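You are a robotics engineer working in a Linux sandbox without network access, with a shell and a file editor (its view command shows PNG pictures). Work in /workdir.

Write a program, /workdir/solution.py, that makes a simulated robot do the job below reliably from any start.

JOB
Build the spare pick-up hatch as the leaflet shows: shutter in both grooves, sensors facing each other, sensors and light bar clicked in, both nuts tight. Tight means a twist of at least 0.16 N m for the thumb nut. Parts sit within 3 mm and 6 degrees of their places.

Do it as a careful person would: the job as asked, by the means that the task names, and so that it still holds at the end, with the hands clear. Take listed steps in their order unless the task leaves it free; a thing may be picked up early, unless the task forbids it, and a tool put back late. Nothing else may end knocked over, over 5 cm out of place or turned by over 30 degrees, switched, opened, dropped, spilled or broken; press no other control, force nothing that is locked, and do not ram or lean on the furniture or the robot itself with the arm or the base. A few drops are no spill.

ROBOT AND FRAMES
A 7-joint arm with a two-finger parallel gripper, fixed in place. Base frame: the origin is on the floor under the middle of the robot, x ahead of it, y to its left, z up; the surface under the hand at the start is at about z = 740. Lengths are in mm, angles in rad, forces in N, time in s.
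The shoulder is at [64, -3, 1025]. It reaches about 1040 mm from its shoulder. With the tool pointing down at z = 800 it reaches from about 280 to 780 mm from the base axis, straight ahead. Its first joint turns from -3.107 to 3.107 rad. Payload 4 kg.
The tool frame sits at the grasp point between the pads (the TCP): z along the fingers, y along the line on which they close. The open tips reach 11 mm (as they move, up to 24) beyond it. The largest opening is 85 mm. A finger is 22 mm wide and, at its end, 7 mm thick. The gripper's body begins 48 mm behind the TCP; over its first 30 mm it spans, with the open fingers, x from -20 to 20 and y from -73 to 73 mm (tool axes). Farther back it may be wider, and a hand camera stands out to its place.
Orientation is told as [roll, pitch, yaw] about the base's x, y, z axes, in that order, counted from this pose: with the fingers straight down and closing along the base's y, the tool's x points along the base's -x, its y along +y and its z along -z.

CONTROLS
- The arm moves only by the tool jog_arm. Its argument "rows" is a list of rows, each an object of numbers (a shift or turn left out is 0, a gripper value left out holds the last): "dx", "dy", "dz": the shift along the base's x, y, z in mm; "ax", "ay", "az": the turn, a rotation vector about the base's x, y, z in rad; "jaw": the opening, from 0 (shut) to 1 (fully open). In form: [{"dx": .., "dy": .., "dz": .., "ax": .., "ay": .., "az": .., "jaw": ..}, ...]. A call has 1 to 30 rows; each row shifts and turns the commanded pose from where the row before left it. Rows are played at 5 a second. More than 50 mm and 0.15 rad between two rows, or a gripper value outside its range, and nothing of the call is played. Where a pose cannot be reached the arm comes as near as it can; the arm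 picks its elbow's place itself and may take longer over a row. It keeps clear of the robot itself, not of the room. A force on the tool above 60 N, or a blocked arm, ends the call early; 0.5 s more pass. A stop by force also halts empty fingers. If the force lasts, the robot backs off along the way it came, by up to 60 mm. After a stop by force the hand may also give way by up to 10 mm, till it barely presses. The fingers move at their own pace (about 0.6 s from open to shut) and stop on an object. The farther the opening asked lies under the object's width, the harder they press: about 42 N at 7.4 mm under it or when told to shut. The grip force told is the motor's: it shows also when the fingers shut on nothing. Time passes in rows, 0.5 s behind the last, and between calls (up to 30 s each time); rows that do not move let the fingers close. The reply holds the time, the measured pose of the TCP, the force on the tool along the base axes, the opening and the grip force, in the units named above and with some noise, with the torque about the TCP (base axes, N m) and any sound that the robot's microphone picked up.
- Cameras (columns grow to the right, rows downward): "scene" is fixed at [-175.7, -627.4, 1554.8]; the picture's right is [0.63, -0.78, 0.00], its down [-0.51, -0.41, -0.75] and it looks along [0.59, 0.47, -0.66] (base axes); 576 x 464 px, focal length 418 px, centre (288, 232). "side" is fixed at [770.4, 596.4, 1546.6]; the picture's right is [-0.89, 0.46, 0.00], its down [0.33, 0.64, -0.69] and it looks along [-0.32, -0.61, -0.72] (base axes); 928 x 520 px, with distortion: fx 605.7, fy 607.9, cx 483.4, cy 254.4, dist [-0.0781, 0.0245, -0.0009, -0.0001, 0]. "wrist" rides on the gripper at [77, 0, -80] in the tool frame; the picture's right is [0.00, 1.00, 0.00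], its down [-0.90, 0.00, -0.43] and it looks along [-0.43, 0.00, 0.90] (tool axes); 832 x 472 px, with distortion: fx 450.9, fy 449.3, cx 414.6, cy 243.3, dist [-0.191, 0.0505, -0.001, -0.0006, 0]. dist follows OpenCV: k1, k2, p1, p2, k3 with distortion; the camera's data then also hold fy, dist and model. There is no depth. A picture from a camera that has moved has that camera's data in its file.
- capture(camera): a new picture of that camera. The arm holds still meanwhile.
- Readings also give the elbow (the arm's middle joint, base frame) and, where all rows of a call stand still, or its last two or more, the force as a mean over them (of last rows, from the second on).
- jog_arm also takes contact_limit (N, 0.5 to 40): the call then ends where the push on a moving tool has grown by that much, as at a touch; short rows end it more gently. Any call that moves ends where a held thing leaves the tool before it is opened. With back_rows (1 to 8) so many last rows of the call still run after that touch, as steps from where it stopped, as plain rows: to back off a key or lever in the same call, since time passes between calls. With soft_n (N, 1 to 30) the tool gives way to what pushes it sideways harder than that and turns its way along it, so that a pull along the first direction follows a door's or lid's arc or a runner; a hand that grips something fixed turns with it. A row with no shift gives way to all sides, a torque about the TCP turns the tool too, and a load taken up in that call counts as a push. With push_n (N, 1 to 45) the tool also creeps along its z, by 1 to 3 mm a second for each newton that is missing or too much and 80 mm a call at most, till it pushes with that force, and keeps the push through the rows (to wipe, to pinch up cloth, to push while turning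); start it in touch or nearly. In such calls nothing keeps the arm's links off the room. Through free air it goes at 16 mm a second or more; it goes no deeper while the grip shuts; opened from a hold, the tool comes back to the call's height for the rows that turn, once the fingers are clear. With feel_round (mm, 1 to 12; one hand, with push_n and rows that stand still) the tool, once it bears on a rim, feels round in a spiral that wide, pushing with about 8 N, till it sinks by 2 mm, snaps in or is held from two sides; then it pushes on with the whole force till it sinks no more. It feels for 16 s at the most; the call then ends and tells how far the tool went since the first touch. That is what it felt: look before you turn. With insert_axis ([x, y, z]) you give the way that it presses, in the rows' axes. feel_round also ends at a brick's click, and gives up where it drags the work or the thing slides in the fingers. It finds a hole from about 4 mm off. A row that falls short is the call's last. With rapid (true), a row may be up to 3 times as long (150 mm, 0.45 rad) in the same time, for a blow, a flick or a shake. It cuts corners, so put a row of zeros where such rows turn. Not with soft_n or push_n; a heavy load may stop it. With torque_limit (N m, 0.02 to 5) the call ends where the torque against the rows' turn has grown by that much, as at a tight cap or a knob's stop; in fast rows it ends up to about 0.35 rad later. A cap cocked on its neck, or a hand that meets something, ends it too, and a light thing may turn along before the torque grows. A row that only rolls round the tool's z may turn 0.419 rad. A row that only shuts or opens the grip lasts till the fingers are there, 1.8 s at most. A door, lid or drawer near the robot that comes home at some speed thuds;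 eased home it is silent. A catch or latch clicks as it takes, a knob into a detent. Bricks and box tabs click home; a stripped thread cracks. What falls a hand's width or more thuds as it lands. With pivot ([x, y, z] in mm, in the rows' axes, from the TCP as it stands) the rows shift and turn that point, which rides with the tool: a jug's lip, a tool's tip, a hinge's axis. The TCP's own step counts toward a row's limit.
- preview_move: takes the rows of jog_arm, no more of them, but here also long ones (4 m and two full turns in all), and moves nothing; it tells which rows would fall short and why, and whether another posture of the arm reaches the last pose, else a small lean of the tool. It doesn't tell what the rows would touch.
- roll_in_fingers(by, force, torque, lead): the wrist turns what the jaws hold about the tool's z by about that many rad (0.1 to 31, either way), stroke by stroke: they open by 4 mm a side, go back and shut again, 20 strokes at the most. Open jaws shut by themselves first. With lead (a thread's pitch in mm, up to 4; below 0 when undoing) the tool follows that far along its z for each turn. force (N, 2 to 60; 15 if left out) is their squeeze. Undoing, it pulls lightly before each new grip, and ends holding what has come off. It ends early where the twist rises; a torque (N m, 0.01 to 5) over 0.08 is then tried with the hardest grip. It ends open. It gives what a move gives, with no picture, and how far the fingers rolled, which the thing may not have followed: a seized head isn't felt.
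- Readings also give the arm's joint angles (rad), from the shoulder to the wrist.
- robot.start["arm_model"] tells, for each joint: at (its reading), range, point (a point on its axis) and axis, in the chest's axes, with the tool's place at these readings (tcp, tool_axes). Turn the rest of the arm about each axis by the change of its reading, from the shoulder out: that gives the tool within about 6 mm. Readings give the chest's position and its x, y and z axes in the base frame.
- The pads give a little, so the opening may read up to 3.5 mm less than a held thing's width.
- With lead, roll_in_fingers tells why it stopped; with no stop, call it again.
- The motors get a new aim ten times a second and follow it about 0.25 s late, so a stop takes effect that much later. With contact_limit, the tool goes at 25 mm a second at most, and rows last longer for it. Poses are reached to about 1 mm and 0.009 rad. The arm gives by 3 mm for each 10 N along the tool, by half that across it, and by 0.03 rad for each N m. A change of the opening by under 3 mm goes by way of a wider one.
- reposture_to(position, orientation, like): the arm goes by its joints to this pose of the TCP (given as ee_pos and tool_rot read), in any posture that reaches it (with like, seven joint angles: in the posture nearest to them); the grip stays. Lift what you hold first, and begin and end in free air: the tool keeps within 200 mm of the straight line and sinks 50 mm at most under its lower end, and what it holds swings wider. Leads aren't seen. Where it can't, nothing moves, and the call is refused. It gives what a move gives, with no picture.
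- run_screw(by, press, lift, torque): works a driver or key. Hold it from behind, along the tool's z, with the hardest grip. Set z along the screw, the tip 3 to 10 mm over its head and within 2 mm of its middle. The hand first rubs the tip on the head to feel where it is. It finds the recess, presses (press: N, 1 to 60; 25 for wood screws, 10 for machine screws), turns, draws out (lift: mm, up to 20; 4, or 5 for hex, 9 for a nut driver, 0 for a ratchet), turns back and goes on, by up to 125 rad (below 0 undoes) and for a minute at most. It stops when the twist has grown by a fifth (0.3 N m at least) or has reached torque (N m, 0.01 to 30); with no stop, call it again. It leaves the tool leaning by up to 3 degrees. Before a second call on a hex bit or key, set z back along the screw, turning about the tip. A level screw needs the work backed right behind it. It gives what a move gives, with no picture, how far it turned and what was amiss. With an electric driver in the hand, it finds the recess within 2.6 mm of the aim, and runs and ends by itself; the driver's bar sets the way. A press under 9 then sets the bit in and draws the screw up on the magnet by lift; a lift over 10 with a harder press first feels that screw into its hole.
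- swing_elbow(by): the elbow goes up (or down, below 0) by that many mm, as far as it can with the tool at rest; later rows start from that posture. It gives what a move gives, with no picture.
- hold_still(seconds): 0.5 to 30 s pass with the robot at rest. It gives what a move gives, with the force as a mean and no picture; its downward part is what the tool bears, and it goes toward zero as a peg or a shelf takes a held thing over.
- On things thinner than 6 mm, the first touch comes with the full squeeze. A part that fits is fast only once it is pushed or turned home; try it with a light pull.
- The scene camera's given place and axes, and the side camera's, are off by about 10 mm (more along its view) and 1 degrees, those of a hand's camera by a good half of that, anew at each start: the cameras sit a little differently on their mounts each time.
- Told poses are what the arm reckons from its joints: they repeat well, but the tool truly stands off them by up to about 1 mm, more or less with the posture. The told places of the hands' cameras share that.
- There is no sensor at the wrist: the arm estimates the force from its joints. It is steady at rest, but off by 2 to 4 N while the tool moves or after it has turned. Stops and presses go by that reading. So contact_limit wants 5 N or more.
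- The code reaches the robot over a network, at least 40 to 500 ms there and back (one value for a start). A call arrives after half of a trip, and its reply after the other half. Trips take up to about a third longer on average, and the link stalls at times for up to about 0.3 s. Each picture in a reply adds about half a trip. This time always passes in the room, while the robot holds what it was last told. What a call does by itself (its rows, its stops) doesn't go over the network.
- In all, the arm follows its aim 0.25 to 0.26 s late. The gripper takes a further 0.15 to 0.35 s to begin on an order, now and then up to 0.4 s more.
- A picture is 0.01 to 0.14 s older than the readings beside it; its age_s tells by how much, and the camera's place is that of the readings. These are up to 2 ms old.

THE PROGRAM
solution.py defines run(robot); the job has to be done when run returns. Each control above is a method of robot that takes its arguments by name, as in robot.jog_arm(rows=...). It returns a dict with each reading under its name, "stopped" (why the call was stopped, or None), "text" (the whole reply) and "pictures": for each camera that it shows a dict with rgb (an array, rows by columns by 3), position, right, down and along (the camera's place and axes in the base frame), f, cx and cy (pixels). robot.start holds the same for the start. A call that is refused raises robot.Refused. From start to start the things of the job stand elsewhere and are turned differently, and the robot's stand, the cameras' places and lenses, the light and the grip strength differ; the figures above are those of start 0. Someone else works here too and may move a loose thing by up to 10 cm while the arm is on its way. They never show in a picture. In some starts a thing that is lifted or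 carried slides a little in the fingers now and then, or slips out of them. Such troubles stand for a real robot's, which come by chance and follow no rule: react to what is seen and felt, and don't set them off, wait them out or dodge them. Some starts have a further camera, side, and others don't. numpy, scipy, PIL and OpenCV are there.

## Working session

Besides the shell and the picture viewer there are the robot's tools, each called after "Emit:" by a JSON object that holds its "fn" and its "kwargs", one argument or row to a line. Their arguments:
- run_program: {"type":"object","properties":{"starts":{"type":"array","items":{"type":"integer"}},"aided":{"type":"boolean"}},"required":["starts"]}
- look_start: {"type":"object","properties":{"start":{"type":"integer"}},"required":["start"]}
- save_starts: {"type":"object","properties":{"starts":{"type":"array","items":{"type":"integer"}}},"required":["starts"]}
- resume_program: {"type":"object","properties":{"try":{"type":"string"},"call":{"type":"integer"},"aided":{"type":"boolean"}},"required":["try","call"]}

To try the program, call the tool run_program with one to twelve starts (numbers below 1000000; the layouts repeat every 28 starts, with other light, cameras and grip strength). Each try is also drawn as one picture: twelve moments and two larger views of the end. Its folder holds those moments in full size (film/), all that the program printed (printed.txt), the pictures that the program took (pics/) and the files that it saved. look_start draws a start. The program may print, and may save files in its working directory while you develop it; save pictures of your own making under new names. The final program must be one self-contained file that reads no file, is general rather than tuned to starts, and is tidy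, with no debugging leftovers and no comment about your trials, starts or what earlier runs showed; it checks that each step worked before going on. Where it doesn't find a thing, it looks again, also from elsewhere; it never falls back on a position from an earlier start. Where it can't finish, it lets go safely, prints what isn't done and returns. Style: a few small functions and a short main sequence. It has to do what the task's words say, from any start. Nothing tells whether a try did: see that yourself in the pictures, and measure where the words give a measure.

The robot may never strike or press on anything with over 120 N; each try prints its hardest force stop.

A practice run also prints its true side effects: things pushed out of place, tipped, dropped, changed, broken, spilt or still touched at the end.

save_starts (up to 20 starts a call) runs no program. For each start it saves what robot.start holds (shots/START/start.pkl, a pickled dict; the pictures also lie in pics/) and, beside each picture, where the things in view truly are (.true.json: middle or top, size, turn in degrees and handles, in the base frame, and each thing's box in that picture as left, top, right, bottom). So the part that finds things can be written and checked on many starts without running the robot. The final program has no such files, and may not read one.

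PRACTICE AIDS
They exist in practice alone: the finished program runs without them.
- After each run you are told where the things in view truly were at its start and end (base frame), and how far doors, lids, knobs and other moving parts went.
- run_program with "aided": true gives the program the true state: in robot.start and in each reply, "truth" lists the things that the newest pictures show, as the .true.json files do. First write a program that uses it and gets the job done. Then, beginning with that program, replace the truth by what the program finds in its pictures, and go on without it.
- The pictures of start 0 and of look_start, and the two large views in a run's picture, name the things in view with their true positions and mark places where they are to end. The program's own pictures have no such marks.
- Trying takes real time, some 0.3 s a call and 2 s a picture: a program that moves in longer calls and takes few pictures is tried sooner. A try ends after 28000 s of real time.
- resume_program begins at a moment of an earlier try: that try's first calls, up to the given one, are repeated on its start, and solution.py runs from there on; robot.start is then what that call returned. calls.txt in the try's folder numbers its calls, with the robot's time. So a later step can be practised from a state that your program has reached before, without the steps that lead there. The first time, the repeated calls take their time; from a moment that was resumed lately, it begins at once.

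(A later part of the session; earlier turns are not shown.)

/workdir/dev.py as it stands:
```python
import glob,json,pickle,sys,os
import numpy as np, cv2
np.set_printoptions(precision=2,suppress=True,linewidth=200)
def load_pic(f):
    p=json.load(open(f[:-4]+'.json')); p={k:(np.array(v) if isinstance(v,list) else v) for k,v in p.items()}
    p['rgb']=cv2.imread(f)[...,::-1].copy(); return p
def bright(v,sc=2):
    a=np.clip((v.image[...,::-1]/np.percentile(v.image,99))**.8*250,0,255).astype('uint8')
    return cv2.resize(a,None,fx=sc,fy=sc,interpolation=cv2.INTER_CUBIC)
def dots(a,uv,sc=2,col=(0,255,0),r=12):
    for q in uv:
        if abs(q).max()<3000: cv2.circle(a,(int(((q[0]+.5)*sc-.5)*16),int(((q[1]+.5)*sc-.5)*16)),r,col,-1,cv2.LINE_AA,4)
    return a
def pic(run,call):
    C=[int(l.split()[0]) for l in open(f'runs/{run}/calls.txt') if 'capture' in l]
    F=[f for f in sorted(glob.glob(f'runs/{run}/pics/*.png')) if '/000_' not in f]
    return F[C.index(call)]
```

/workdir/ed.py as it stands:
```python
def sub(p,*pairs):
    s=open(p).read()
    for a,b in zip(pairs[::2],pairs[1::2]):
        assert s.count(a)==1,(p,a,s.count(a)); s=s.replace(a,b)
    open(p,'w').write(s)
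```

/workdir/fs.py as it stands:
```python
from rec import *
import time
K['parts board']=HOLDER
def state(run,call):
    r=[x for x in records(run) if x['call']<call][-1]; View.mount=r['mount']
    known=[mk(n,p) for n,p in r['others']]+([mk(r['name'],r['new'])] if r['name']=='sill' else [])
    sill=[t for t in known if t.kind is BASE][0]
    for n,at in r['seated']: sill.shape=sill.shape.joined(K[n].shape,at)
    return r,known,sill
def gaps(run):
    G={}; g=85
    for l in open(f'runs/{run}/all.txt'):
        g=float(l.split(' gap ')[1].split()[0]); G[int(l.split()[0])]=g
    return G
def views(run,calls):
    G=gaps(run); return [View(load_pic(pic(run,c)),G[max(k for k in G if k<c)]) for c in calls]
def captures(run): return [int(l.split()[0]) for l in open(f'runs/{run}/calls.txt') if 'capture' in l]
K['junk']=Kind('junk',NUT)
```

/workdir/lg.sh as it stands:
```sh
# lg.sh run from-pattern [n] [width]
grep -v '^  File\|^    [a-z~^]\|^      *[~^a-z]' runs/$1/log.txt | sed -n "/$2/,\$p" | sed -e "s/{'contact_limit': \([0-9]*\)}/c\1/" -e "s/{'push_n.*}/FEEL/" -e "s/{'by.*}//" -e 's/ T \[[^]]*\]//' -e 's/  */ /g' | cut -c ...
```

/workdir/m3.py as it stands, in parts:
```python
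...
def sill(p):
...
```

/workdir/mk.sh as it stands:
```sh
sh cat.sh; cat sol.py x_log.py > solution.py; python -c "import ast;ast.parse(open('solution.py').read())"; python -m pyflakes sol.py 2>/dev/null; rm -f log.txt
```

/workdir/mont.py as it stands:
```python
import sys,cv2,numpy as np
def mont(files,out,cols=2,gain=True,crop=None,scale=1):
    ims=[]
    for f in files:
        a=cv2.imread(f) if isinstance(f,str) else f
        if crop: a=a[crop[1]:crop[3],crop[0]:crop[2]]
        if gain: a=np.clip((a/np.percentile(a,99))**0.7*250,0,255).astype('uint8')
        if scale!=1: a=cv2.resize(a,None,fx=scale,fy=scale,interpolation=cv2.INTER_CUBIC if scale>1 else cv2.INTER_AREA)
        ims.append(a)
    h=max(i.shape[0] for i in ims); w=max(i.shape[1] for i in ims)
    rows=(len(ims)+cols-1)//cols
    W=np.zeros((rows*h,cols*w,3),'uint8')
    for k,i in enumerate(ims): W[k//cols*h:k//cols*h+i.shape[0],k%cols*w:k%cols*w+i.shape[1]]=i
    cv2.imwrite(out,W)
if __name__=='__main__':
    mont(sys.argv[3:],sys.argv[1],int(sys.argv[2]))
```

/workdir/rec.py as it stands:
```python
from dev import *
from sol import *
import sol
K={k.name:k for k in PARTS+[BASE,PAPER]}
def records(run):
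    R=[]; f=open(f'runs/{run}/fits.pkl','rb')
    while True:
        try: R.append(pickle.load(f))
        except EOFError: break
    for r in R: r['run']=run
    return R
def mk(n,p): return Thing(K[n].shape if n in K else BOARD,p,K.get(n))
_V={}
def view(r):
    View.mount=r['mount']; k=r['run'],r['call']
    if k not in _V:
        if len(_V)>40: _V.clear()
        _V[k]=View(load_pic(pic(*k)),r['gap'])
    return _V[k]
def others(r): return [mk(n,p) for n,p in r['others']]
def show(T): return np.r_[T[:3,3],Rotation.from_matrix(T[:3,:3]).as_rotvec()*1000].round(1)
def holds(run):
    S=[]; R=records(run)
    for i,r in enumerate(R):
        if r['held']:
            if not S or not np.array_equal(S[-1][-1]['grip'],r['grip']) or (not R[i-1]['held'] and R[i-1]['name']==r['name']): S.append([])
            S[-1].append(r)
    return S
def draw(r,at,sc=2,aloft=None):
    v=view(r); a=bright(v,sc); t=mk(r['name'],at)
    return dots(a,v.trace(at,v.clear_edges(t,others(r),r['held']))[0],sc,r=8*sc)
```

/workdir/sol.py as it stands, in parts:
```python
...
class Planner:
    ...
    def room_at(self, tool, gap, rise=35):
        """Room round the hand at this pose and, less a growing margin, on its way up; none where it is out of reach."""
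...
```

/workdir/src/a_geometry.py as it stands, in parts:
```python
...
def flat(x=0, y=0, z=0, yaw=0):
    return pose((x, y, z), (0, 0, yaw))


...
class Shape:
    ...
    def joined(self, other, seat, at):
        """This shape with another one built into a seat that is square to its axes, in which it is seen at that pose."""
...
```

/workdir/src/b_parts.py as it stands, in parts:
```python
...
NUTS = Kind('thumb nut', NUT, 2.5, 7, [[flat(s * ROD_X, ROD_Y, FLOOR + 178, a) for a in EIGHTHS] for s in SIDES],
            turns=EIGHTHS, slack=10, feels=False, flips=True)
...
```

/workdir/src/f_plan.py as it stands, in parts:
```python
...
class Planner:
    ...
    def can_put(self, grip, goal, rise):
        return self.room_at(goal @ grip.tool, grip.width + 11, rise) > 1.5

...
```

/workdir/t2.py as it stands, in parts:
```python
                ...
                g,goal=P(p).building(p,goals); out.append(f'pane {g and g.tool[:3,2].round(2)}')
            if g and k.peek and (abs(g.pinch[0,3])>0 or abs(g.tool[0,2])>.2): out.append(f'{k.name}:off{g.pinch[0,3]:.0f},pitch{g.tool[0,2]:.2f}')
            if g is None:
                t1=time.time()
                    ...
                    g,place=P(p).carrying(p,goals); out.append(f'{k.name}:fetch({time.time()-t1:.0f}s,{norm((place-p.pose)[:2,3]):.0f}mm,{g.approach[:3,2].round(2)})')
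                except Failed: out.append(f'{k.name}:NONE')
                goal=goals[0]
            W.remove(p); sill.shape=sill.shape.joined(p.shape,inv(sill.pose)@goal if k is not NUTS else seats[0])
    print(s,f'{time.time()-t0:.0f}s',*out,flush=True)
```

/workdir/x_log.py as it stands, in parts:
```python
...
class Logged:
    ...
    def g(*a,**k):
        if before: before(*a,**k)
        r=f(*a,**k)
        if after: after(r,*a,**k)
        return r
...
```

```bash
cd /workdir; python - <<'E'
from ed import sub
sub('t2.py',"            if g and k.peek and (abs(g.pinch[0,3])>0 or abs(g.tool[0,2])>.2): out.append(f'{k.name}:off{g.pinch[0,3]:.0f},pitch{g.tool[0,2]:.2f}')\n",
"            if g and (r:=P(p).room_at(goal@g.tool,g.width+11,k.entry+12))<3: out.append(f'{k.name}:room{r:.1f}')\n",
"except Failed: out","except TypeError: out",
"sill.shape.joined(p.shape,inv(sill.pose)@goal if k is not NUTS else seats[0])","sill.shape.joined(p.shape,seats[0],seats[0])")
for f in ('fs.py','t24.py','t30.py'):
    s=open(f).read().replace('.joined(K[n].shape,at)','.joined(K[n].shape,np.r_[np.c_[np.round(at[:3,:3]),at[:3,3]],at[3:]] if n!="thumb nut" else flat(*at[:3,3]),at)'); open(f,'w').write(s)
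E
(timeout 550 python t2.py $(seq 0 13) > o1.txt 2>&1 &  timeout 550 python t2.py $(seq 14 27) > o2.txt 2>&1; wait); cat o1.txt o2.txt | cut -c1-260
```

```text
0 1s span 724 cup rail:room1.7 cup rail:room1.7 light bar:room2.6
1 3s span 633 cup rail:room1.7 cup rail:room1.7 sender:fetch(2s,427mm,[-0.   -0.17 -0.98]) light bar:room2.6
2 6s span 611 cup rail:room1.7 cup rail:room1.7 head bar:fetch(5s,20mm,[ 0.    0.17 -0.98]) light bar:room2.8
3 4s span 635 cup rail:room1.7 cup rail:room1.7 parts board -> [-18. -18.] -5 span 723; pane [-0.34  0.   -0.94] light bar:room2.6
4 1s span 647 cup rail:room1.7 cup rail:room1.7 light bar:room2.6
5 1s span 716 cup rail:room1.7 cup rail:room1.7 light bar:room2.6
6 1s span 630 cup rail:room1.7 cup rail:room1.7 light bar:room2.6
7 1s span 697 cup rail:room1.7 cup rail:room1.7 light bar:room2.6
8 1s span 644 cup rail:room1.7 cup rail:room1.7 light bar:room2.6
9 6s span 580 cup rail:room1.7 cup rail:room1.7 sender:fetch(4s,60mm,[ 0.  0. -1.]) thumb nut:fetch(1s,333mm,[-0.   -0.17 -0.98]) light bar:room2.6
10 1s span 706 cup rail:room1.7 cup rail:room1.7 thumb nut:fetch(0s,386mm,[ 0.5  -0.   -0.87]) light bar:room2.6
11 1s span 605 cup rail:room1.7 cup rail:room1.7 thumb nut:fetch(1s,295mm,[-0.   -0.17 -0.98]) light bar:room2.6
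12 2s span 762 sill -> [-35. -16.] -8 span 723; cup rail:room1.7 cup rail:room1.7 light bar:room2.6
13 1s span 567 cup rail:room1.7 cup rail:room1.7 light bar:room2.6
14 1s span 719 cup rail:room1.7 cup rail:room1.7 light bar:room2.6
15 1s span 491 cup rail:room1.7 cup rail:room1.7 light bar:room2.6
16 1s span 718 cup rail:room1.7 cup rail:room1.7 light bar:room2.6
17 3s span 745 sill -> [-14. -14.] -4 span 724; cup rail:room1.7 cup rail:room1.7 parts board -> [ 1. -8.] 2 span 722; pane [ 0.  0. -1.] light bar:room2.6
18 3s span 666 cup rail:room1.7 cup rail:room1.7 sender:fetch(2s,208mm,[ 0.  0. -1.]) light bar:room2.8
19 1s span 533 cup rail:room1.7 cup rail:room1.7 light bar:room2.6
20 1s span 602 cup rail:room1.7 cup rail:room1.7 light bar:room2.9
21 1s span 503 cup rail:room1.7 cup rail:room1.7 light bar:room2.6
22 1s span 695 cup rail:room1.7 cup rail:room1.7 light bar:room2.9
23 1s span 486 cup rail:room1.7 cup rail:room1.7 light bar:room2.6
24 7s span 771 sill -> [-18. -21.] 13 span 723; cup rail:room1.7 cup rail:fetch(2s,242mm,[ 0.5   0.08 -0.86]) head bar:fetch(3s,98mm,[-0.34 -0.24 -0.91]) light bar:room2.6
25 2s span 515 cup rail:room1.7 cup rail:room1.7 sender:fetch(1s,76mm,[ 0.    0.17 -0.98]) light bar:room2.6
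26 1s span 458 cup rail:room1.7 cup rail:room1.7 light bar:room2.6
27 1s span 649 cup rail:room1.7 cup rail:room1.7 light bar:room2.6
```

```bash
cd /workdir; sed -i 's/grip.width + 11, rise) > 1.5/grip.width + 11, rise) > 1/' src/f_plan.py; grep -n "grip.width + 11" src/f_plan.py; sh mk.sh; cp -r src src_v31
```

```text
121:        return self.room_at(goal @ grip.tool, grip.width + 11, rise) > 1
```

Emit:
{"fn": "run_program", "kwargs": {
  "starts": [61,69,78,83,109,80,68,73],
  "aided": true
}}

```text
start 61: the program ran to its end; ended at 517 s after 184 calls; force stops 0; side effects: none; picture: runs/031_start61/film.png
truly, at the start (base frame, mm): hatch sill middle [396.0, 383.0, 839.0], turned 26.0 degrees; door guide middle [146.0, 698.0, 832.0], turned -123.0 degrees; cup rail middle [542.0, 88.0, 747.0], turned 57.0 degrees; door guide middle [211.0, 637.0, 832.0], turned -143.0 degrees; cup rail middle [728.0, 191.0, 747.0], turned -49.0 degrees; bay grid middle [867.0, 193.0, 746.0], turned 51.0 degrees; shutter pane middle [223.0, 714.0, 828.0], turned -43.0 degrees; head bar middle [530.0, 202.0, 751.0], turned 43.0 degrees; beam sender middle [301.0, 560.0, 756.0], turned 72.0 degrees; beam receiver middle [137.0, 408.0, 756.0], turned 143.0 degrees; thumb nut middle [210.0, 504.0, 746.0], turned -110.0 degrees; thumb nut middle [174.0, 435.0, 746.0], turned -117.0 degrees; light bar middle [620.0, 209.0, 748.0], turned 36.0 degrees
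truly, at the end (base frame, mm): hatch sill middle [396.0, 383.0, 839.0], turned 26.0 degrees; door guide middle [146.0, 698.0, 832.0], turned -123.0 degrees; cup rail middle [487.0, 407.0, 760.0], turned 26.0 degrees; door guide middle [211.0, 637.0, 832.0], turned -143.0 degrees; cup rail middle [321.0, 327.0, 760.0], turned -154.0 degrees; bay grid middle [404.0, 367.0, 759.0], turned 26.0 degrees; shutter pane middle [223.0, 714.0, 828.0], turned -43.0 degrees; head bar middle [530.0, 202.0, 751.0], turned 43.0 degrees; beam sender middle [301.0, 560.0, 756.0], turned 72.0 degrees; beam receiver middle [137.0, 408.0, 756.0], turned 143.0 degrees; thumb nut middle [210.0, 504.0, 746.0], turned -110.0 degrees; thumb nut middle [174.0, 435.0, 746.0], turned -117.0 degrees; light bar middle [620.0, 209.0, 748.0], turned 36.0 degrees; parts board middle [200.0, 690.0, 761.0], turned -43.0 degrees
sender: it is not where it was seen
sender: it is not where it was seen
sender: it is not where it was seen
sender: it is not where it was seen
sender: it is not where it was seen
sender: it is not where it was seen
Stopped: the sender could not be put in its place. Not built in: sender, receiver, door guide, door guide, shutter, head bar, thumb nut, thumb nut, light bar

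start 69: the program ran to its end; ended at 914 s after 277 calls; force stops 0; side effects: none; picture: runs/031_start69/film.png
truly, at the start (base frame, mm): hatch sill middle [449.0, -68.0, 839.0], turned -89.0 degrees; door guide middle [422.0, 284.0, 832.0], turned -162.0 degrees; cup rail middle [571.0, -404.0, 747.0], turned 87.0 degrees; door guide middle [435.0, 196.0, 832.0], turned 178.0 degrees; cup rail middle [624.0, -499.0, 747.0], turned 16.0 degrees; bay grid middle [356.0, -431.0, 746.0], turned 124.0 degrees; shutter pane middle [492.0, 249.0, 828.0], turned -82.0 degrees; head bar middle [427.0, -321.0, 751.0], turned -178.0 degrees; beam sender middle [655.0, 186.0, 756.0], turned -88.0 degrees; beam receiver middle [284.0, 181.0, 756.0], turned -69.0 degrees; thumb nut middle [321.0, 264.0, 746.0], turned 32.0 degrees; thumb nut middle [308.0, 90.0, 746.0], turned 175.0 degrees; light bar middle [626.0, -5.0, 748.0], turned -122.0 degrees; parts board middle [459.0, 245.0, 761.0], turned -82.0 degrees
truly, at the end (base frame, mm): hatch sill middle [449.0, -68.0, 839.0], turned -89.0 degrees; door guide middle [511.0, 74.0, 833.0], turned -89.0 degrees; cup rail middle [429.0, 24.0, 760.0], turned 91.0 degrees; door guide middle [517.0, -206.0, 833.0], turned 92.0 degrees; cup rail middle [433.0, -160.0, 760.0], turned 92.0 degrees; bay grid middle [431.0, -68.0, 759.0], turned 91.0 degrees; shutter pane middle [514.0, -66.0, 829.0], turned 91.0 degrees; head bar middle [514.0, -67.0, 924.0], turned 91.0 degrees; beam sender middle [428.0, 60.0, 769.0], turned -89.0 degrees; beam receiver middle [434.0, -197.0, 769.0], turned -88.0 degrees; thumb nut middle [518.0, -209.0, 937.0], turned 51.0 degrees; thumb nut middle [511.0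, 77.0, 937.0], turned -71.0 degrees; light bar middle [514.0, -67.0, 940.0], turned 92.0 degrees
sender: it is not where it was seen
The hatch is built.

start 78: the program ran to its end; ended at 420 s after 166 calls; force stops 0; side effects: hatch guide1 is still touched; picture: runs/031_start78/film.png
truly, at the start (base frame, mm): hatch sill middle [482.0, 251.0, 839.0], turned -111.0 degrees; door guide middle [269.0, 648.0, 832.0], turned -145.0 degrees; cup rail middle [728.0, -137.0, 747.0], turned -4.0 degrees; door guide middle [307.0, 567.0, 832.0], turned -165.0 degrees; cup rail middle [669.0, 401.0, 747.0], turned 47.0 degrees; bay grid middle [629.0, -20.0, 746.0], turned 49.0 degrees; shutter pane middle [346.0, 635.0, 828.0], turned -65.0 degrees; head bar middle [680.0, 131.0, 751.0], turned 45.0 degrees; beam sender middle [567.0, 557.0, 756.0], turned -153.0 degrees; beam receiver middle [432.0, 490.0, 756.0], turned -100.0 degrees; thumb nut middle [311.0, 360.0, 746.0], turned 176.0 degrees; thumb nut middle [156.0, 446.0, 746.0], turned -126.0 degrees; light bar middle [821.0, 27.0, 748.0], turned -25.0 degrees
truly, at the end (base frame, mm): hatch sill middle [482.0, 251.0, 839.0], turned -111.0 degrees; door guide middle [269.0, 648.0, 832.0], turned -145.0 degrees; cup rail middle [498.0, 344.0, 760.0], turned -111.0 degrees; door guide middle [304.0, 569.0, 862.0], turned -164.0 degrees; cup rail middle [432.0, 172.0, 760.0], turned 69.0 degrees; bay grid middle [465.0, 258.0, 759.0], turned 69.0 degrees; shutter pane middle [346.0, 635.0, 828.0], turned -65.0 degrees; head bar middle [680.0, 131.0, 751.0], turned 45.0 degrees; beam sender middle [511.0, 377.0, 769.0], turned -111.0 degrees; beam receiver middle [418.0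, 138.0, 769.0], turned -111.0 degrees; thumb nut middle [311.0, 360.0, 746.0], turned 176.0 degrees; thumb nut middle [156.0, 446.0, 746.0], turned -126.0 degrees; light bar middle [821.0, 27.0, 748.0], turned -25.0 degrees; parts board middle [316.0, 621.0, 761.0], turned -65.0 degrees
door guide: it does not go into its place
Stopped: the arm did not get where it was sent. Not built in: door guide, door guide, shutter, head bar, thumb nut, thumb nut, light bar

start 83: the program ran to its end; ended at 840 s after 258 calls; force stops 0; side effects: none; picture: runs/031_start83/film.png
truly, at the start (base frame, mm): hatch sill middle [473.0, 237.0, 839.0], turned -42.0 degrees; door guide middle [191.0, 546.0, 832.0], turned -144.0 degrees; cup rail middle [574.0, 408.0, 747.0], turned -49.0 degrees; door guide middle [229.0, 466.0, 832.0], turned -164.0 degrees; cup rail middle [843.0, 87.0, 747.0], turned -135.0 degrees; bay grid middle [681.0, -68.0, 746.0], turned -33.0 degrees; shutter pane middle [268.0, 534.0, 828.0], turned -64.0 degrees; head bar middle [591.0, 71.0, 751.0], turned 46.0 degrees; beam sender middle [72.0, 404.0, 756.0], turned 60.0 degrees; beam receiver middle [241.0, 257.0, 756.0], turned -62.0 degrees; thumb nut middle [185.0, 330.0, 746.0], turned -107.0 degrees; thumb nut middle [396.0, 589.0, 746.0], turned 114.0 degrees; light bar middle [577.0, -20.0, 748.0], turned -135.0 degrees
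truly, at the end (base frame, mm): hatch sill middle [473.0, 237.0, 839.0], turned -42.0 degrees; door guide middle [620.0, 191.0, 833.0], turned 139.0 degrees; cup rail middle [394.0, 286.0, 760.0], turned -42.0 degrees; door guide middle [414.0, 380.0, 833.0], turned -42.0 degrees; cup rail middle [530.0, 162.0, 760.0], turned -42.0 degrees; bay grid middle [461.0, 224.0, 759.0], turned -42.0 degrees; shutter pane middle [517.0, 286.0, 829.0], turned 137.0 degrees; head bar middle [517.0, 286.0, 924.0], turned -42.0 degrees; beam sender middle [366.0, 311.0, 769.0], turned -42.0 degrees; beam receiver middle [556.0, 138.0, 769.0], turned -43.0 degrees; thumb nut middle [411.0, 382.0, 937.0], turned -5.0 degrees; thumb nut middle [623.0, 189.0, 937.0], turned -172.0 degrees; light bar middle [517.0, 286.0, 940.0], turned 138.0 degrees; hatch leaflet middle [869.0, 306.0, 873.0], turned -44.0 degrees
The hatch is built.

start 109: the program ran to its end; ended at 810 s after 338 calls; force stops 0; side effects: none; picture: runs/031_start109/film.png
truly, at the start (base frame, mm): hatch sill middle [464.0, 263.0, 839.0], turned 124.0 degrees; door guide middle [234.0, 593.0, 832.0], turned -127.0 degrees; cup rail middle [806.0, 81.0, 747.0], turned -48.0 degrees; door guide middle [295.0, 528.0, 832.0], turned -147.0 degrees; cup rail middle [767.0, -56.0, 747.0], turned -70.0 degrees; bay grid middle [891.0, 26.0, 746.0], turned 137.0 degrees; shutter pane middle [312.0, 604.0, 828.0], turned -47.0 degrees; head bar middle [854.0, 184.0, 751.0], turned -44.0 degrees; beam sender middle [237.0, 494.0, 756.0], turned -43.0 degrees; beam receiver middle [643.0, 415.0, 756.0], turned 165.0 degrees; thumb nut middle [449.0, 603.0, 746.0], turned 149.0 degrees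; thumb nut middle [291.0, 226.0, 746.0], turned -96.0 degrees; light bar middle [693.0, 135.0, 748.0], turned 71.0 degrees
truly, at the end (base frame, mm): hatch sill middle [464.0, 263.0, 839.0], turned 124.0 degrees; door guide middle [332.0, 344.0, 833.0], turned -57.0 degrees; cup rail middle [530.0, 196.0, 760.0], turned -56.0 degrees; door guide middle [486.0, 110.0, 833.0], turned 124.0 degrees; cup rail middle [428.0, 349.0, 760.0], turned -57.0 degrees; bay grid middle [479.0, 273.0, 759.0], turned 123.0 degrees; shutter pane middle [408.0, 227.0, 829.0], turned 123.0 degrees; head bar middle [855.0, 185.0, 751.0], turned -44.0 degrees; beam sender middle [550.0, 166.0, 769.0], turned 123.0 degrees; beam receiver middle [408.0, 380.0, 769.0], turned 124.0 degrees; thumb nut middle [449.0, 603.0, 746.0], turned 149.0 degrees; thumb nut middle [291.0, 226.0, 746.0], turned -96.0 degrees; light bar middle [693.0, 135.0, 748.0], turned 71.0 degrees; hatch leaflet middle [887.0, 367.0, 873.0], turned -44.0 degrees
head bar: the sill is not where it was
head bar: the sill is not where it was
head bar: the sill is not where it was
head bar: the sill is not where it was
head bar: the sill is not where it was
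head bar: the sill is not where it was
Stopped: the head bar could not be put in its place. Not built in: head bar, thumb nut, thumb nut, light bar

start 80: the program ran to its end; ended at 1126 s after 394 calls; force stops 0; side effects: none; picture: runs/031_start80/film.png
truly, at the start (base frame, mm): hatch sill middle [596.0, 275.0, 839.0], turned 46.0 degrees; door guide middle [378.0, 554.0, 832.0], turned -140.0 degrees; cup rail middle [670.0, 148.0, 747.0], turned -67.0 degrees; door guide middle [422.0, 477.0, 832.0], turned -160.0 degrees; cup rail middle [879.0, 67.0, 747.0], turned -146.0 degrees; bay grid middle [737.0, -71.0, 746.0], turned 133.0 degrees; shutter pane middle [455.0, 548.0, 828.0], turned -60.0 degrees; head bar middle [906.0, 196.0, 751.0], turned 130.0 degrees; beam sender middle [293.0, 394.0, 756.0], turned -66.0 degrees; beam receiver middle [324.0, 329.0, 756.0], turned 100.0 degrees; thumb nut middle [353.0, 384.0, 746.0], turned -90.0 degrees; thumb nut middle [212.0, 550.0, 746.0], turned 89.0 degrees; light bar middle [766.0, 52.0, 748.0], turned -37.0 degrees
truly, at the end (base frame, mm): hatch sill middle [573.0, 268.0, 839.0], turned 61.0 degrees; door guide middle [447.0, 178.0, 833.0], turned 61.0 degrees; cup rail middle [543.0, 179.0, 760.0], turned -119.0 degrees; door guide middle [586.0, 422.0, 833.0], turned -119.0 degrees; cup rail middle [634.0, 340.0, 760.0], turned 60.0 degrees; bay grid middle [589.0, 260.0, 759.0], turned -119.0 degrees; shutter pane middle [517.0, 300.0, 829.0], turned -120.0 degrees; head bar middle [517.0, 301.0, 924.0], turned -119.0 degrees; beam sender middle [526.0, 148.0, 769.0], turned 61.0 degrees; beam receiver middle [652.0, 371.0, 769.0], turned 60.0 degrees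; thumb nut middle [587.0, 425.0, 937.0], turned 4.0 degrees; thumb nut middle [446.0, 176.0, 937.0], turned 167.0 degrees; light bar middle [517.0, 301.0, 940.0], turned 61.0 degrees; parts board middle [427.0, 531.0, 761.0], turned -60.0 degrees
bay grid: stopped in row 27: the held thing left the tool; the commanded pose is now the measured one
thumb nut: stopped in row 16: the held thing left the tool; the commanded pose is now the measured one
The hatch is built.

start 68: the program ran to its end; ended at 1412 s after 429 calls; force stops 0; side effects: none; picture: runs/031_start68/film.png
truly, at the start (base frame, mm): hatch sill middle [517.0, 324.0, 839.0], turned -129.0 degrees; door guide middle [228.0, 569.0, 832.0], turned -99.0 degrees; cup rail middle [674.0, 259.0, 747.0], turned -23.0 degrees; door guide middle [312.0, 541.0, 832.0], turned -119.0 degrees; cup rail middle [845.0, 111.0, 747.0], turned 51.0 degrees; bay grid middle [745.0, 8.0, 746.0], turned 114.0 degrees; shutter pane middle [290.0, 616.0, 828.0], turned -19.0 degrees; head bar middle [658.0, 153.0, 751.0], turned 47.0 degrees; beam sender middle [363.0, 405.0, 756.0], turned 95.0 degrees; beam receiver middle [202.0, 432.0, 756.0], turned 109.0 degrees; thumb nut middle [257.0, 374.0, 746.0], turned 49.0 degrees; thumb nut middle [542.0, 535.0, 746.0], turned 70.0 degrees; light bar middle [755.0, 169.0, 748.0], turned 39.0 degrees; parts board middle [280.0, 584.0, 761.0], turned -19.0 degrees
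truly, at the end (base frame, mm): hatch sill middle [488.0, 305.0, 839.0], turned -137.0 degrees; door guide middle [635.0, 353.0, 833.0], turned -137.0 degrees; cup rail middle [543.0, 381.0, 760.0], turned 43.0 degrees; door guide middle [430.0, 162.0, 833.0], turned 44.0 degrees; cup rail middle [409.0, 255.0, 760.0], turned 43.0 degrees; bay grid middle [476.0, 319.0, 759.0], turned -137.0 degrees; shutter pane middle [532.0, 258.0, 829.0], turned 43.0 degrees; head bar middle [532.0, 258.0, 924.0], turned 43.0 degrees; beam sender middle [570.0, 406.0, 769.0], turned -137.0 degrees; beam receiver middle [382.0, 230.0, 769.0], turned -137.0 degrees; thumb nut middle [428.0, 160.0, 937.0], turned 96.0 degrees; thumb nut middle [637.0, 355.0, 937.0], turned -179.0 degrees; light bar middle [532.0, 258.0, 940.0], turned 43.0 degrees
bay grid: stopped in row 8: the held thing left the tool; the commanded pose is now the measured one
bay grid: stopped in row 16: the held thing left the tool; the commanded pose is now the measured one
sender: it is not where it was seen
thumb nut: stopped in row 20: the held thing left the tool; the commanded pose is now the measured one
The hatch is built.

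start 73: the program ran to its end; ended at 915 s after 303 calls; force stops 0; side effects: none; picture: runs/031_start73/film.png
truly, at the start (base frame, mm): hatch sill middle [491.0, 341.0, 839.0], turned -139.0 degrees; door guide middle [260.0, 600.0, 832.0], turned -100.0 degrees; cup rail middle [496.0, 135.0, 747.0], turned 147.0 degrees; door guide middle [343.0, 569.0, 832.0], turned -120.0 degrees; cup rail middle [794.0, 159.0, 747.0], turned 61.0 degrees; bay grid middle [725.0, 8.0, 746.0], turned 139.0 degrees; shutter pane middle [324.0, 645.0, 828.0], turned -20.0 degrees; head bar middle [645.0, 140.0, 751.0], turned 42.0 degrees; beam sender middle [282.0, 344.0, 756.0], turned 78.0 degrees; beam receiver middle [178.0, 441.0, 756.0], turned -49.0 degrees; thumb nut middle [199.0, 377.0, 746.0], turned -90.0 degrees; thumb nut middle [248.0, 474.0, 746.0], turned 86.0 degrees; light bar middle [691.0, -80.0, 748.0], turned -55.0 degrees
truly, at the end (base frame, mm): hatch sill middle [474.0, 332.0, 839.0], turned -141.0 degrees; door guide middle [406.0, 192.0, 833.0], turned 39.0 degrees; cup rail middle [534.0, 405.0, 760.0], turned -141.0 degrees; door guide middle [624.0, 370.0, 833.0], turned -141.0 degrees; cup rail middle [392.0, 287.0, 760.0], turned -141.0 degrees; bay grid middle [463.0, 346.0, 759.0], turned -141.0 degrees; shutter pane middle [516.0, 282.0, 829.0], turned 39.0 degrees; head bar middle [515.0, 281.0, 924.0], turned 39.0 degrees; beam sender middle [562.0, 427.0, 769.0], turned -141.0 degrees; beam receiver middle [363.0, 264.0, 769.0], turned -141.0 degrees; thumb nut middle [626.0, 372.0, 937.0], turned 9.0 degrees; thumb nut middle [404.0, 191.0, 937.0], turned 167.0 degrees; light bar middle [515.0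, 281.0, 940.0], turned 39.0 degrees
receiver: the fingers missed it
The hatch is built.
```

```bash
cd /workdir; sh lg.sh 031_start61 '== sender' 16 220; echo; sh lg.sh 031_start78 '== door' 60 230; echo; sh lg.sh 031_start109 '== shutter' 50 200
```

```text
== sender [ 301.6 559. 741.4 0. -0. 1245.3] call 75 t 178.8
 take w 18.0 42.0 tool [-6.2 0. 38.9] axis [ 0.42 0. -0.91] wrist [473.91 0.16 0.38]
 #79 fit sender 0.00 [ 0. -0. 0. 0. -0. 0.] true-est [-0.7 -0.9 1.3] tilt 0
!! sender: it is not where it was seen
found again sender call 93 [ 301.8 559.5 741.4 0. -0. 1256.8] up [0. 0. 1.] askew False [([301.0, 560.0, 756.0], 0, [740.0, 772.0])]
== sender [ 301.8 559.5 741.4 0. -0. 1256.8] call 93 t 224.4
 take w 18.0 42.0 tool [-6.2 0. 38.9] axis [ 0.42 0. -0.91] wrist [474.67 0.17 0.42]
 #97 fit sender 0.00 [ 0. 0. 0. -0. 0. 0.] true-est [-1.3 -1. 1.4] tilt 0
!! sender: it is not where it was seen
found again sender call 111 [ 301.7 559.4 741.3 0. -0. 1259.7] up [0. 0. 1.] askew False [([301.0, 560.0, 756.0], 0, [740.0, 772.0])]
== sender [ 301.7 559.4 741.3 0. -0. 1259.7] call 111 t 280.1
 take w 18.0 42.0 tool [-6.2 0. 38.9] axis [ 0.42 0. -0.91] wrist [474.63 0.17 0.43]
 #115 fit sender 0.00 [-0. -0. 0. -0. -0. 0.] true-est [-1.2 -0.8 1.3] tilt 0
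!! sender: it is not where it was seen
found again sender call 129 [ 301.7 559.4 741.4 -0. 0. 1263.4] up [0. 0. 1.] askew False [([301.0, 560.0, 756.0], 0, [740.0, 772.0])]
== sender [ 301.7 559.4 741.4 -0. 0. 1263.4] call 129 t 336.4

== door guide [ 307.6 565.1 752. -0.1 -0.4 -2883. ] call 119 t 273.4
 take w 24.0 48.0 tool [ 1.6 -0. 155.8] axis [-0.17 0. -0.98] wrist [613.68 1.1 -1.04]
 #123 fit door guide 0.90 [ 0.2 -0.8 0.1 0.4 0.1 19.7] true-est [ 0.1 -1.1 0.1] tilt 0
 #127 memo 0.72 335 [ 0.8 0. -1.3] true-est [ 0.4 -1.2 0.2] tilt 0
 #130 hold [-0. 0. 0.1] true-est [-4.3 -1.1 27. ] tilt 0
 #130 fit sill 0.88 [ 1.1 -0.5 0.1 -0. 0.1 1.5] true-est [ 1.8 -0.2 -0.2] tilt 0
 #133 hold [-0. 0.1 -0.1] true-est [-3.4 -1.3 26.4] tilt 0
 lower to 171: 171.0 [ 0.2 0. 171. -0.5 -3.4 -5.9] F [1.3, -0.5, -0.3]
 #136 hold [-0. 0.1 0.1] true-est [-4.3 -1.4 26.8] tilt 0
 lower to -3: 27.6 [-0.7 0.1 27.5 -0.2 -2.7 2.9] F [0.2, -1.7, -0.3]
 #137 jog_ 3 FEEL 323.2 [590.3, 355.2, 935.5] F [2.6, -1.1, 0.9] gap 24.1 30.0 the tool went since the first touch: [-1.2, -1.0, -0.1] stopped in row 3: it sank and bears again, or is held from two sides
 #139 hold [-0.1 0.1 -0.1] true-est [-5. -2. 26.5] tilt 0
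 lower to -3: 27.6 [-2.7 1.3 27.3 9.8 21.1 4.4] F [0.2, 0.6, -0.8]
 #141 hold [-0.1 0.2 -0.3] true-est [-5.2 -1.5 26.9] tilt 0
 #141 fit sill 0.92 [ 0.1 -0. 0. 0.1 -0.1 -0.6] true-est [ 1.8 -0.2 -0.2] tilt 0
 #143 hold [-0.1 0.3 -0.4] true-est [-2.4 -1.4 27.3] tilt 1
 #143 fit sill 0.88 [ 0.2 -0.1 0. -0. -0.1 -0.3] true-est [ 2. -0.1 -0.2] tilt 0
 #146 hold [-0.1 0.4 -0.6] true-est [-1.1 -0.9 26.7] tilt 1
 lower to 171: 171.1 [ 3.9 -1.2 170.9 -4.1 -10.9 -4.2] F [0.5, -0.8, -0.2]
 #149 hold [-0.1 0.4 -0.6] true-est [-2.8 -0.1 27.1] tilt 1
 lower to -3: 27.6 [-0. -0.2 27.6 -0.2 0.7 -1.9] F [0.4, 1.8, 0.8]
 #150 jog_ 3 FEEL 365.7 [592.1, 356.9, 935.3] F [-1.8, -3.8, 6.2] gap 24.1 30.3 the tool went since the first touch: [1.1, 1.4, -0.3]
 #152 hold [-0.1 0.3 -0.7] true-est [-2.2 -1.3 26.6] tilt 0
 lower to -3: 27.3 [ 0.9 -0.4 27.1 -0.4 -17.4 -7.3] F [-0.3, -3.1, 1.5]
 #154 hold [-0.1 0.5 -0.9] true-est [-4.4 -0.5 27. ] tilt 1
 #154 fit sill 0.89 [-0.2 0.1 0. 0.2 -0.2 0.2] true-est [ 1.8 -0.2 -0.3] tilt 0
 #157 hold [-0.1 0.5 -1. ] true-est [-4.4 -0.5 26.2] tilt 1
 lower to 171: 170.0 [ -2.2 -0.2 170. 0.1 -2.6 0.2] F [-2.0, -0.5, -1.3]
 #160 hold [-0.1 0.4 -1. ] true-est [-3.9 -1.3 26.9] tilt 0
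 lower to -3: 27.7 [-0.7 1. 27.6 1.3 -4.4 -0. ] F [-0.5, -2.2, 0.8]
 #161 jog_ 3 FEEL 406.2 [590.9, 356.7, 935.4] F [2.6, -0.7, 3.2] gap 24.1 30.0 the tool went since the first touch: [-1.5, -0.1, -0.2]
 #163 hold [-0.1 0.5 -1.1] true-est [-4.9 -1.2 26.7] tilt 0
 lower to -3: 27.9 [-3.9 1.1 27.6 11.9 20.9 -5.2] F [2.4, -1.3, 0.2]
!! door guide: it does not go into its place
!! Stopped: the arm did not get where it was sent. Not built in: door guide, door guide, shutter, head bar, thumb nut, thumb nut, light bar
wall 968 sim 419.5 cpu 90 calls 166 pics 49

== shutter [ 313.1 604.2 753.8 19.2 -9. -831.7] call 172 t 397.5
 take w 10.0 34.0 tool [ 0. 0. 156.7] axis [ 0. 0. -1.] wrist [675.17 1.37 1.13]
 #175 fit shutter 0.87 [-1.1 1.6 0. 7.6 0.3 1.1] true-est [-0.5 -0.3 1.8] tilt 1
 #179 memo 0.99 444 [-0. 0. -0.1] true-est [-0.4 -1.4 1.8] tilt 2
 #183 hold [ 0. 2.3 -0.1] true-est [0.9 0.8 3.1] tilt 0
 #183 fit sill 0.93 [-0.1 -0.6 -0. -0.4 -0. -0.1] true-est [0.8 0.5 1.9] tilt 0
 #186 hold [ 0. 2.4 -0.2] true-est [0.4 0.8 3.6] tilt 0
 lower to 146: 145.9 [ -0.3 0.3 145.7 0.5 1.7 0. ] F [0.6, 0.5, -2.1]
 #189 hold [ 0. 2.6 -0.6] true-est [0. 0.3 4.1] tilt 0
 lower to -3: 2.4 [-0.4 -0.4 2.1 0.7 1.6 0.1] F [0.3, 1.7, -2.6]
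 #192 fit sill 0.95 [-0.3 0.4 -0.1 -1.5 0.1 0.7] true-est [ 0.4 -0. 1.8] tilt 0
 #192 fit shutter 0.86 [-0. 0.3 -0. -0.7 -0.2 3.9] true-est [-0.4 1.3 1.8] tilt 0
 seated [-0. 65.3 12.6 -0.7 -0.2 3.9]
== head bar [ 852.7 184.2 742.4 -0.1 -0. 2378.7] call 192 t 443.8
 take w 26.0 50.0 tool [ 9.1 0. 28.6] axis [-0.64 0. -0.77] wrist [721.38 1.17 1.67]
 #196 fit head bar 0.77 [-0.4 -0.5 0. -0.1 -0. -2.8] true-est [-0.5 0.1 3. ] tilt 0
 #201 memo 0.17 1620 [ 0.3 -0.1 -0.5] true-est [ 1.2 -1.1 2.7] tilt 0
 #204 hold [-0. -0. -0.1] true-est [-0.1 -0.5 2.4] tilt 0
 #204 fit sill 0.00 [0. 0. 0. 0. 0. 0.] true-est [ 0.9 -0.1 1.7] tilt 0
!! head bar: the sill is not where it was
found again head bar call 217 [ 853.7 183.8 742.4 -0. -0.2 2378.2] up [0. 0. 1.] askew False [([854.0, 184.0, 751.0], 0, [740.0, 763.0])]
== head bar [ 853.7 183.8 742.4 -0. -0.2 2378.2] call 217 t 508.8
 take w 26.0 50.0 tool [ 9.1 0. 28.6] axis [-0.64 0. -0.77] wrist [722.15 1.17 1.67]
 #220 fit head bar 0.77 [ 0.1 -0.4 0.1 -0.1 -0. 0.6] true-est [ 0.1 -0.2 2.9] tilt 0
 #225 memo 0.19 1573 [-0.1 -0. 0.6] true-est [ 0.8 -1.1 2. ] tilt 0
 #228 hold [0. 0. 0.1] true-est [ 0.3 -0.6 1.3] tilt 0
 #228 fit sill 0.00 [0. 0. 0. 0. 0. 0.] true-est [ 0.9 -0.1 1.7] tilt 0
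!! head bar: the sill is not where it was
found again head bar call 241 [ 854. 184.5 742.4 -0.1 -0.4 2373.1] up [0. 0. 1.] askew False [([854.0, 184.0, 751.0], 0, [740.0, 763.0])]
== head bar [ 854. 184.5 742.4 -0.1 -0.4 2373.1] call 241 t 569.3
 take w 26.0 50.0 tool [ 9.1 0. 28.6] axis [-0.64 0. -0.77] wrist [723.7 1.18 1.67]
 #244 fit head bar 0.77 [-0.3 -0.5 0. -0.1 0. 0.7] true-est [ 0.2 -1. 2.9] tilt 0
 #249 memo 0.35 1610 [ 0. -0.2 0.3] true-est [ 1.7 -0.7 2.4] tilt 0
 #252 hold [-0. 0. 0.1] true-est [ 0.4 -0.5 1.8] tilt 0
 #252 fit sill 0.00 [0. 0. 0. 0. 0. 0.] true-est [ 0.9 -0.1 1.7] tilt 0
!! head bar: the sill is not where it was
found again head bar call 265 [ 854.8 183.8 742.4 -0.1 -0.6 2379.3] up [0. 0. 1.] askew False [([855.0, 184.0, 751.0], 0, [740.0, 763.0])]
== head bar [ 854.8 183.8 742.4 -0.1 -0.6 2379.3] call 265 t 629.0
 take w 26.0 50.0 tool [ 9.1 0. 28.6] axis [-0.64 0. -0.77] wrist [722.91 1.17 1.68]
 #268 fit head bar 0.76 [ 0.2 -0.4 0.1 -0.1 -0.1 -0.8] true-est [ 0.1 -0.3 3. ] tilt 0
 #273 memo 0.34 1464 [ 0.4 0.2 -1.4] true-est [ 1.7 -0.5 2.8] tilt 0
 #276 hold [-0. -0. -0.1] true-est [ 0.1 -0.9 2.3] tilt 0
 #276 fit sill 0.00 [0. 0. 0. 0. 0. 0.] true-est [ 0.9 -0.1 1.7] tilt 0
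!! head bar: the sill is not where it was
found again head bar call 289 [ 854.9 184.4 742.5 -0.2 -0.7 2378.5] up [0. 0. 1.] askew False [([855.0, 184.0, 751.0], 0, [740.0, 763.0])]
== head bar [ 854.9 184.4 742.5 -0.2 -0.7 2378.5] call 289 t 688.0
 take w 26.0 50.0 tool [ 9.1 0. 28.6] axis [-0.64 0. -0.77] wrist [723.31 1.18 1.68]
 #292 fit head bar 0.78 [-0.2 -0.4 0.1 -0.1 -0. -1. ] true-est [ 0.1 -0.8 3. ] tilt 0
 #297 memo 0.22 1690 [-0.1 -0.1 0.5] true-est [ 1.4 -0.7 1.6] tilt 0
 #300 hold [ 0. 0. -1.] true-est [ 0.9 -0.6 2. ] tilt 0
```

```bash
cd /workdir; cat fs.py rec.py pm.py; grep -B3 -A3 '!! sender' runs/031_start69/log.txt runs/031_start68/log.txt | cut -c1-220; for s in 61 69 78 83 109 80 68 73; do grep -o 'table.*' runs/031_start$s/log.txt; done
```

```text
from rec import *
import time
K['parts board']=HOLDER
def state(run,call):
    r=[x for x in records(run) if x['call']<call][-1]; View.mount=r['mount']
    known=[mk(n,p) for n,p in r['others']]+([mk(r['name'],r['new'])] if r['name']=='sill' else [])
    sill=[t for t in known if t.kind is BASE][0]
    for n,at in r['seated']: sill.shape=sill.shape.joined(K[n].shape,np.r_[np.c_[np.round(at[:3,:3]),at[:3,3]],at[3:]] if n!="thumb nut" else flat(*at[:3,3]),at)
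    return r,known,sill
def gaps(run):
    G={}; g=85
    for l in open(f'runs/{run}/all.txt'):
        g=float(l.split(' gap ')[1].split()[0]); G[int(l.split()[0])]=g
    return G
def views(run,calls):
    G=gaps(run); return [View(load_pic(pic(run,c)),G[max(k for k in G if k<c)]) for c in calls]
def captures(run): return [int(l.split()[0]) for l in open(f'runs/{run}/calls.txt') if 'capture' in l]
K['junk']=Kind('junk',NUT)
from dev import *
from sol import *
import sol
K={k.name:k for k in PARTS+[BASE,PAPER]}
def records(run):
    R=[]; f=open(f'runs/{run}/fits.pkl','rb')
    while True:
        try: R.append(pickle.load(f))
        except EOFError: break
    for r in R: r['run']=run
    return R
def mk(n,p): return Thing(K[n].shape if n in K else BOARD,p,K.get(n))
_V={}
def view(r):
    View.mount=r['mount']; k=r['run'],r['call']
    if k not in _V:
        if len(_V)>40: _V.clear()
        _V[k]=View(load_pic(pic(*k)),r['gap'])
    return _V[k]
def others(r): return [mk(n,p) for n,p in r['others']]
def show(T): return np.r_[T[:3,3],Rotation.from_matrix(T[:3,:3]).as_rotvec()*1000].round(1)
def holds(run):
    S=[]; R=records(run)
    for i,r in enumerate(R):
        if r['held']:
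            if not S or not np.array_equal(S[-1][-1]['grip'],r['grip']) or (not R[i-1]['held'] and R[i-1]['name']==r['name']): S.append([])
            S[-1].append(r)
    return S
def draw(r,at,sc=2,aloft=None):
    v=view(r); a=bright(v,sc); t=mk(r['name'],at)
    return dots(a,v.trace(at,v.clear_edges(t,others(r),r['held']))[0],sc,r=8*sc)
from dev import *
from mont import mont
fs=[]
for a in sys.argv[1:]:
    r,c=a.split(':'); fs+=[pic(r,int(k)) for k in c.split(',')]
mont(fs,'v/a.png',2)
runs/031_start69/log.txt-== sender [  654.5   187.9   739.6    -0.     -0.  -1554. ] call 74 t 167.6
runs/031_start69/log.txt-  take w 18.0 42.0 tool [ 0.   0.  36.6] axis [ 0.  0. -1.] wrist [626.47   1.02   1.28]
runs/031_start69/log.txt-  #77 fit sender 0.01 [0.1 0.  0.  0.  0.  4.3] true-est [-27.   61.1  -0.2] tilt 0
runs/031_start69/log.txt:!! sender: it is not where it was seen
runs/031_start69/log.txt-found again sender call 91 [  734.8   153.7   739.7    -0.1    -0.  -1649.1] up [0. 0. 1.] askew False [([735.0, 152.0, 756.0], 0, [740.0, 772.0])]
runs/031_start69/log.txt-== sender [  734.8   153.7   739.7    -0.1    -0.  -1649.1] call 91 t 210.1
runs/031_start69/log.txt-  take w 18.0 42.0 tool [ 0.   0.  36.6] axis [ 0.  0. -1.] wrist [694.76   1.27   1.27]
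--
runs/031_start68/log.txt-== sender [ 362.6  404.7  740.6   -0.     0.  1656.8] call 194 t 511.6
runs/031_start68/log.txt-  take w 18.0 42.0 tool [ 0.   0.  36.6] axis [ 0.  0. -1.] wrist [509.11   0.72  -2.41]
runs/031_start68/log.txt-  #198 fit sender 0.02 [  0.2   0.2  -0.    0.   -0.  -12.3] true-est [-66.5  29.5   0.7] tilt 0
runs/031_start68/log.txt:!! sender: it is not where it was seen
runs/031_start68/log.txt-found again sender call 213 [ 326.7  469.6  740.7   -0.    -0.  1522.4] up [0. 0. 1.] askew False [([327.0, 470.0, 756.0], 0, [740.0, 772.0])]
runs/031_start68/log.txt-== sender [ 326.7  469.6  740.7   -0.    -0.  1522.4] call 213 t 571.7
runs/031_start68/log.txt-  take w 18.0 42.0 tool [-1.3  0.  37.4] axis [ 0.09 -0.   -1.  ] wrist [518.64   0.67  -2.6 ]
table 741.4414535037467 mount [-2.3 -4.2  0.6 -5.4  4.   2.5]
table 739.5899691932309 mount [-5.5 -1.  -0.3  8.2 -1.8 -5.4]
table 739.9477915823725 mount [-1.7 -4.1 -0.6 -2.  11.  12.5]
table 740.7508529577008 mount [-3.7  4.3  0.8 -8.6 -4.5 -4.9]
table 742.3971556544227 mount [-1.8 -0.5  7.6 -0.9 -4.7 -1.6]
table 741.1524052961908 mount [ 1.   4.2 -4.3 -0.6 -3.6 -1.2]
table 740.7012233781559 mount [ 6.1 -0.8  5.2  1.3  9.5  7.1]
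table 740.528236812103 mount [  0.9   2.   -7.2   0.1   5.7 -10.4]
```

```bash
cd /workdir; python pm.py 031_start61:79 031_start109:204,201 031_start78:123,127,130; sed -n '116,170p' runs/031_start78/calls.txt | cut -c1-100 | head -20; awk '$1>=124 && $1<=131 || $1>=163' runs/031_start78/all.txt | cut -c1-200
```

```text
116 269.6 s jog_arm
117 271.6 s jog_arm
118 273.4 s jog_arm
119 273.6 s capture
120 276.1 s jog_arm
121 282.9 s jog_arm
122 285.7 s jog_arm
123 286.0 s capture
124 287.6 s jog_arm
125 289.8 s jog_arm
126 291.6 s jog_arm
127 291.9 s capture
128 293.7 s jog_arm
129 299.1 s jog_arm
130 299.4 s capture
131 301.0 s jog_arm
132 304.6 s jog_arm
133 304.9 s capture
134 312.0 s jog_arm
135 314.6 s jog_arm
124 jog_ 3 287.6 [304.7, 566.6, 933.9] F [-0.4, 0.6, -0.6] gap 48.1 0.1 J [1.316, 0.747, 0.169, 1.136, 0.028, 1.162, -0.925]
125 jog_ 7 289.8 [304.5, 566.9, 907.6] F [-0.8, 1.1, 0.2] gap 48.1 0.1 J [1.316, 0.77, 0.168, 1.176, 0.028, 1.1, -0.932]
126 jog_ 2 291.6 [305.4, 566.4, 908.2] F [-1.6, 0.4, -0.1] gap 24.4 29.6 J [1.312, 0.77, 0.166, 1.176, 0.026, 1.1, -0.929]
128 jog_ 4 293.7 [305.0, 566.5, 943.4] F [-0.3, -0.1, -2.9] gap 24.1 29.8 J [1.312, 0.738, 0.166, 1.119, 0.03, 1.187, -0.925]
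129 jog_ 22 299.1 [592.5, 356.9, 1102.4] F [-0.8, -0.1, -1.4] gap 24.1 29.5 J [0.518, 0.778, -0.072, 0.527, -0.052, 1.696, 0.621]
131 jog_ 2 301.0 [591.1, 356.1, 1099.2] F [-0.9, 0.4, 0.2] gap 24.1 29.5 J [0.517, 0.768, -0.072, 0.56, -0.052, 1.676, 0.623]
164 jog_ 21 413.1 [589.4, 357.7, 1100.3] F [1.3, -0.1, -0.7] gap 24.1 29.7 J [0.499, 0.742, -0.124, 0.616, -0.021, 1.625, 0.618]
165 jog_ 21 418.1 [304.2, 566.9, 964.8] F [-0.4, -3.1, 14.6] gap 24.1 29.6 J [1.274, 0.716, 0.089, 1.089, 0.084, 1.225, -0.951]
166 jog_ 3 419.5 [304.1, 570.9, 963.8] F [-0.9, 0.4, 27.9] gap 24.1 30.0 J [1.276, 0.716, 0.089, 1.096, 0.084, 1.206, -0.955]
```

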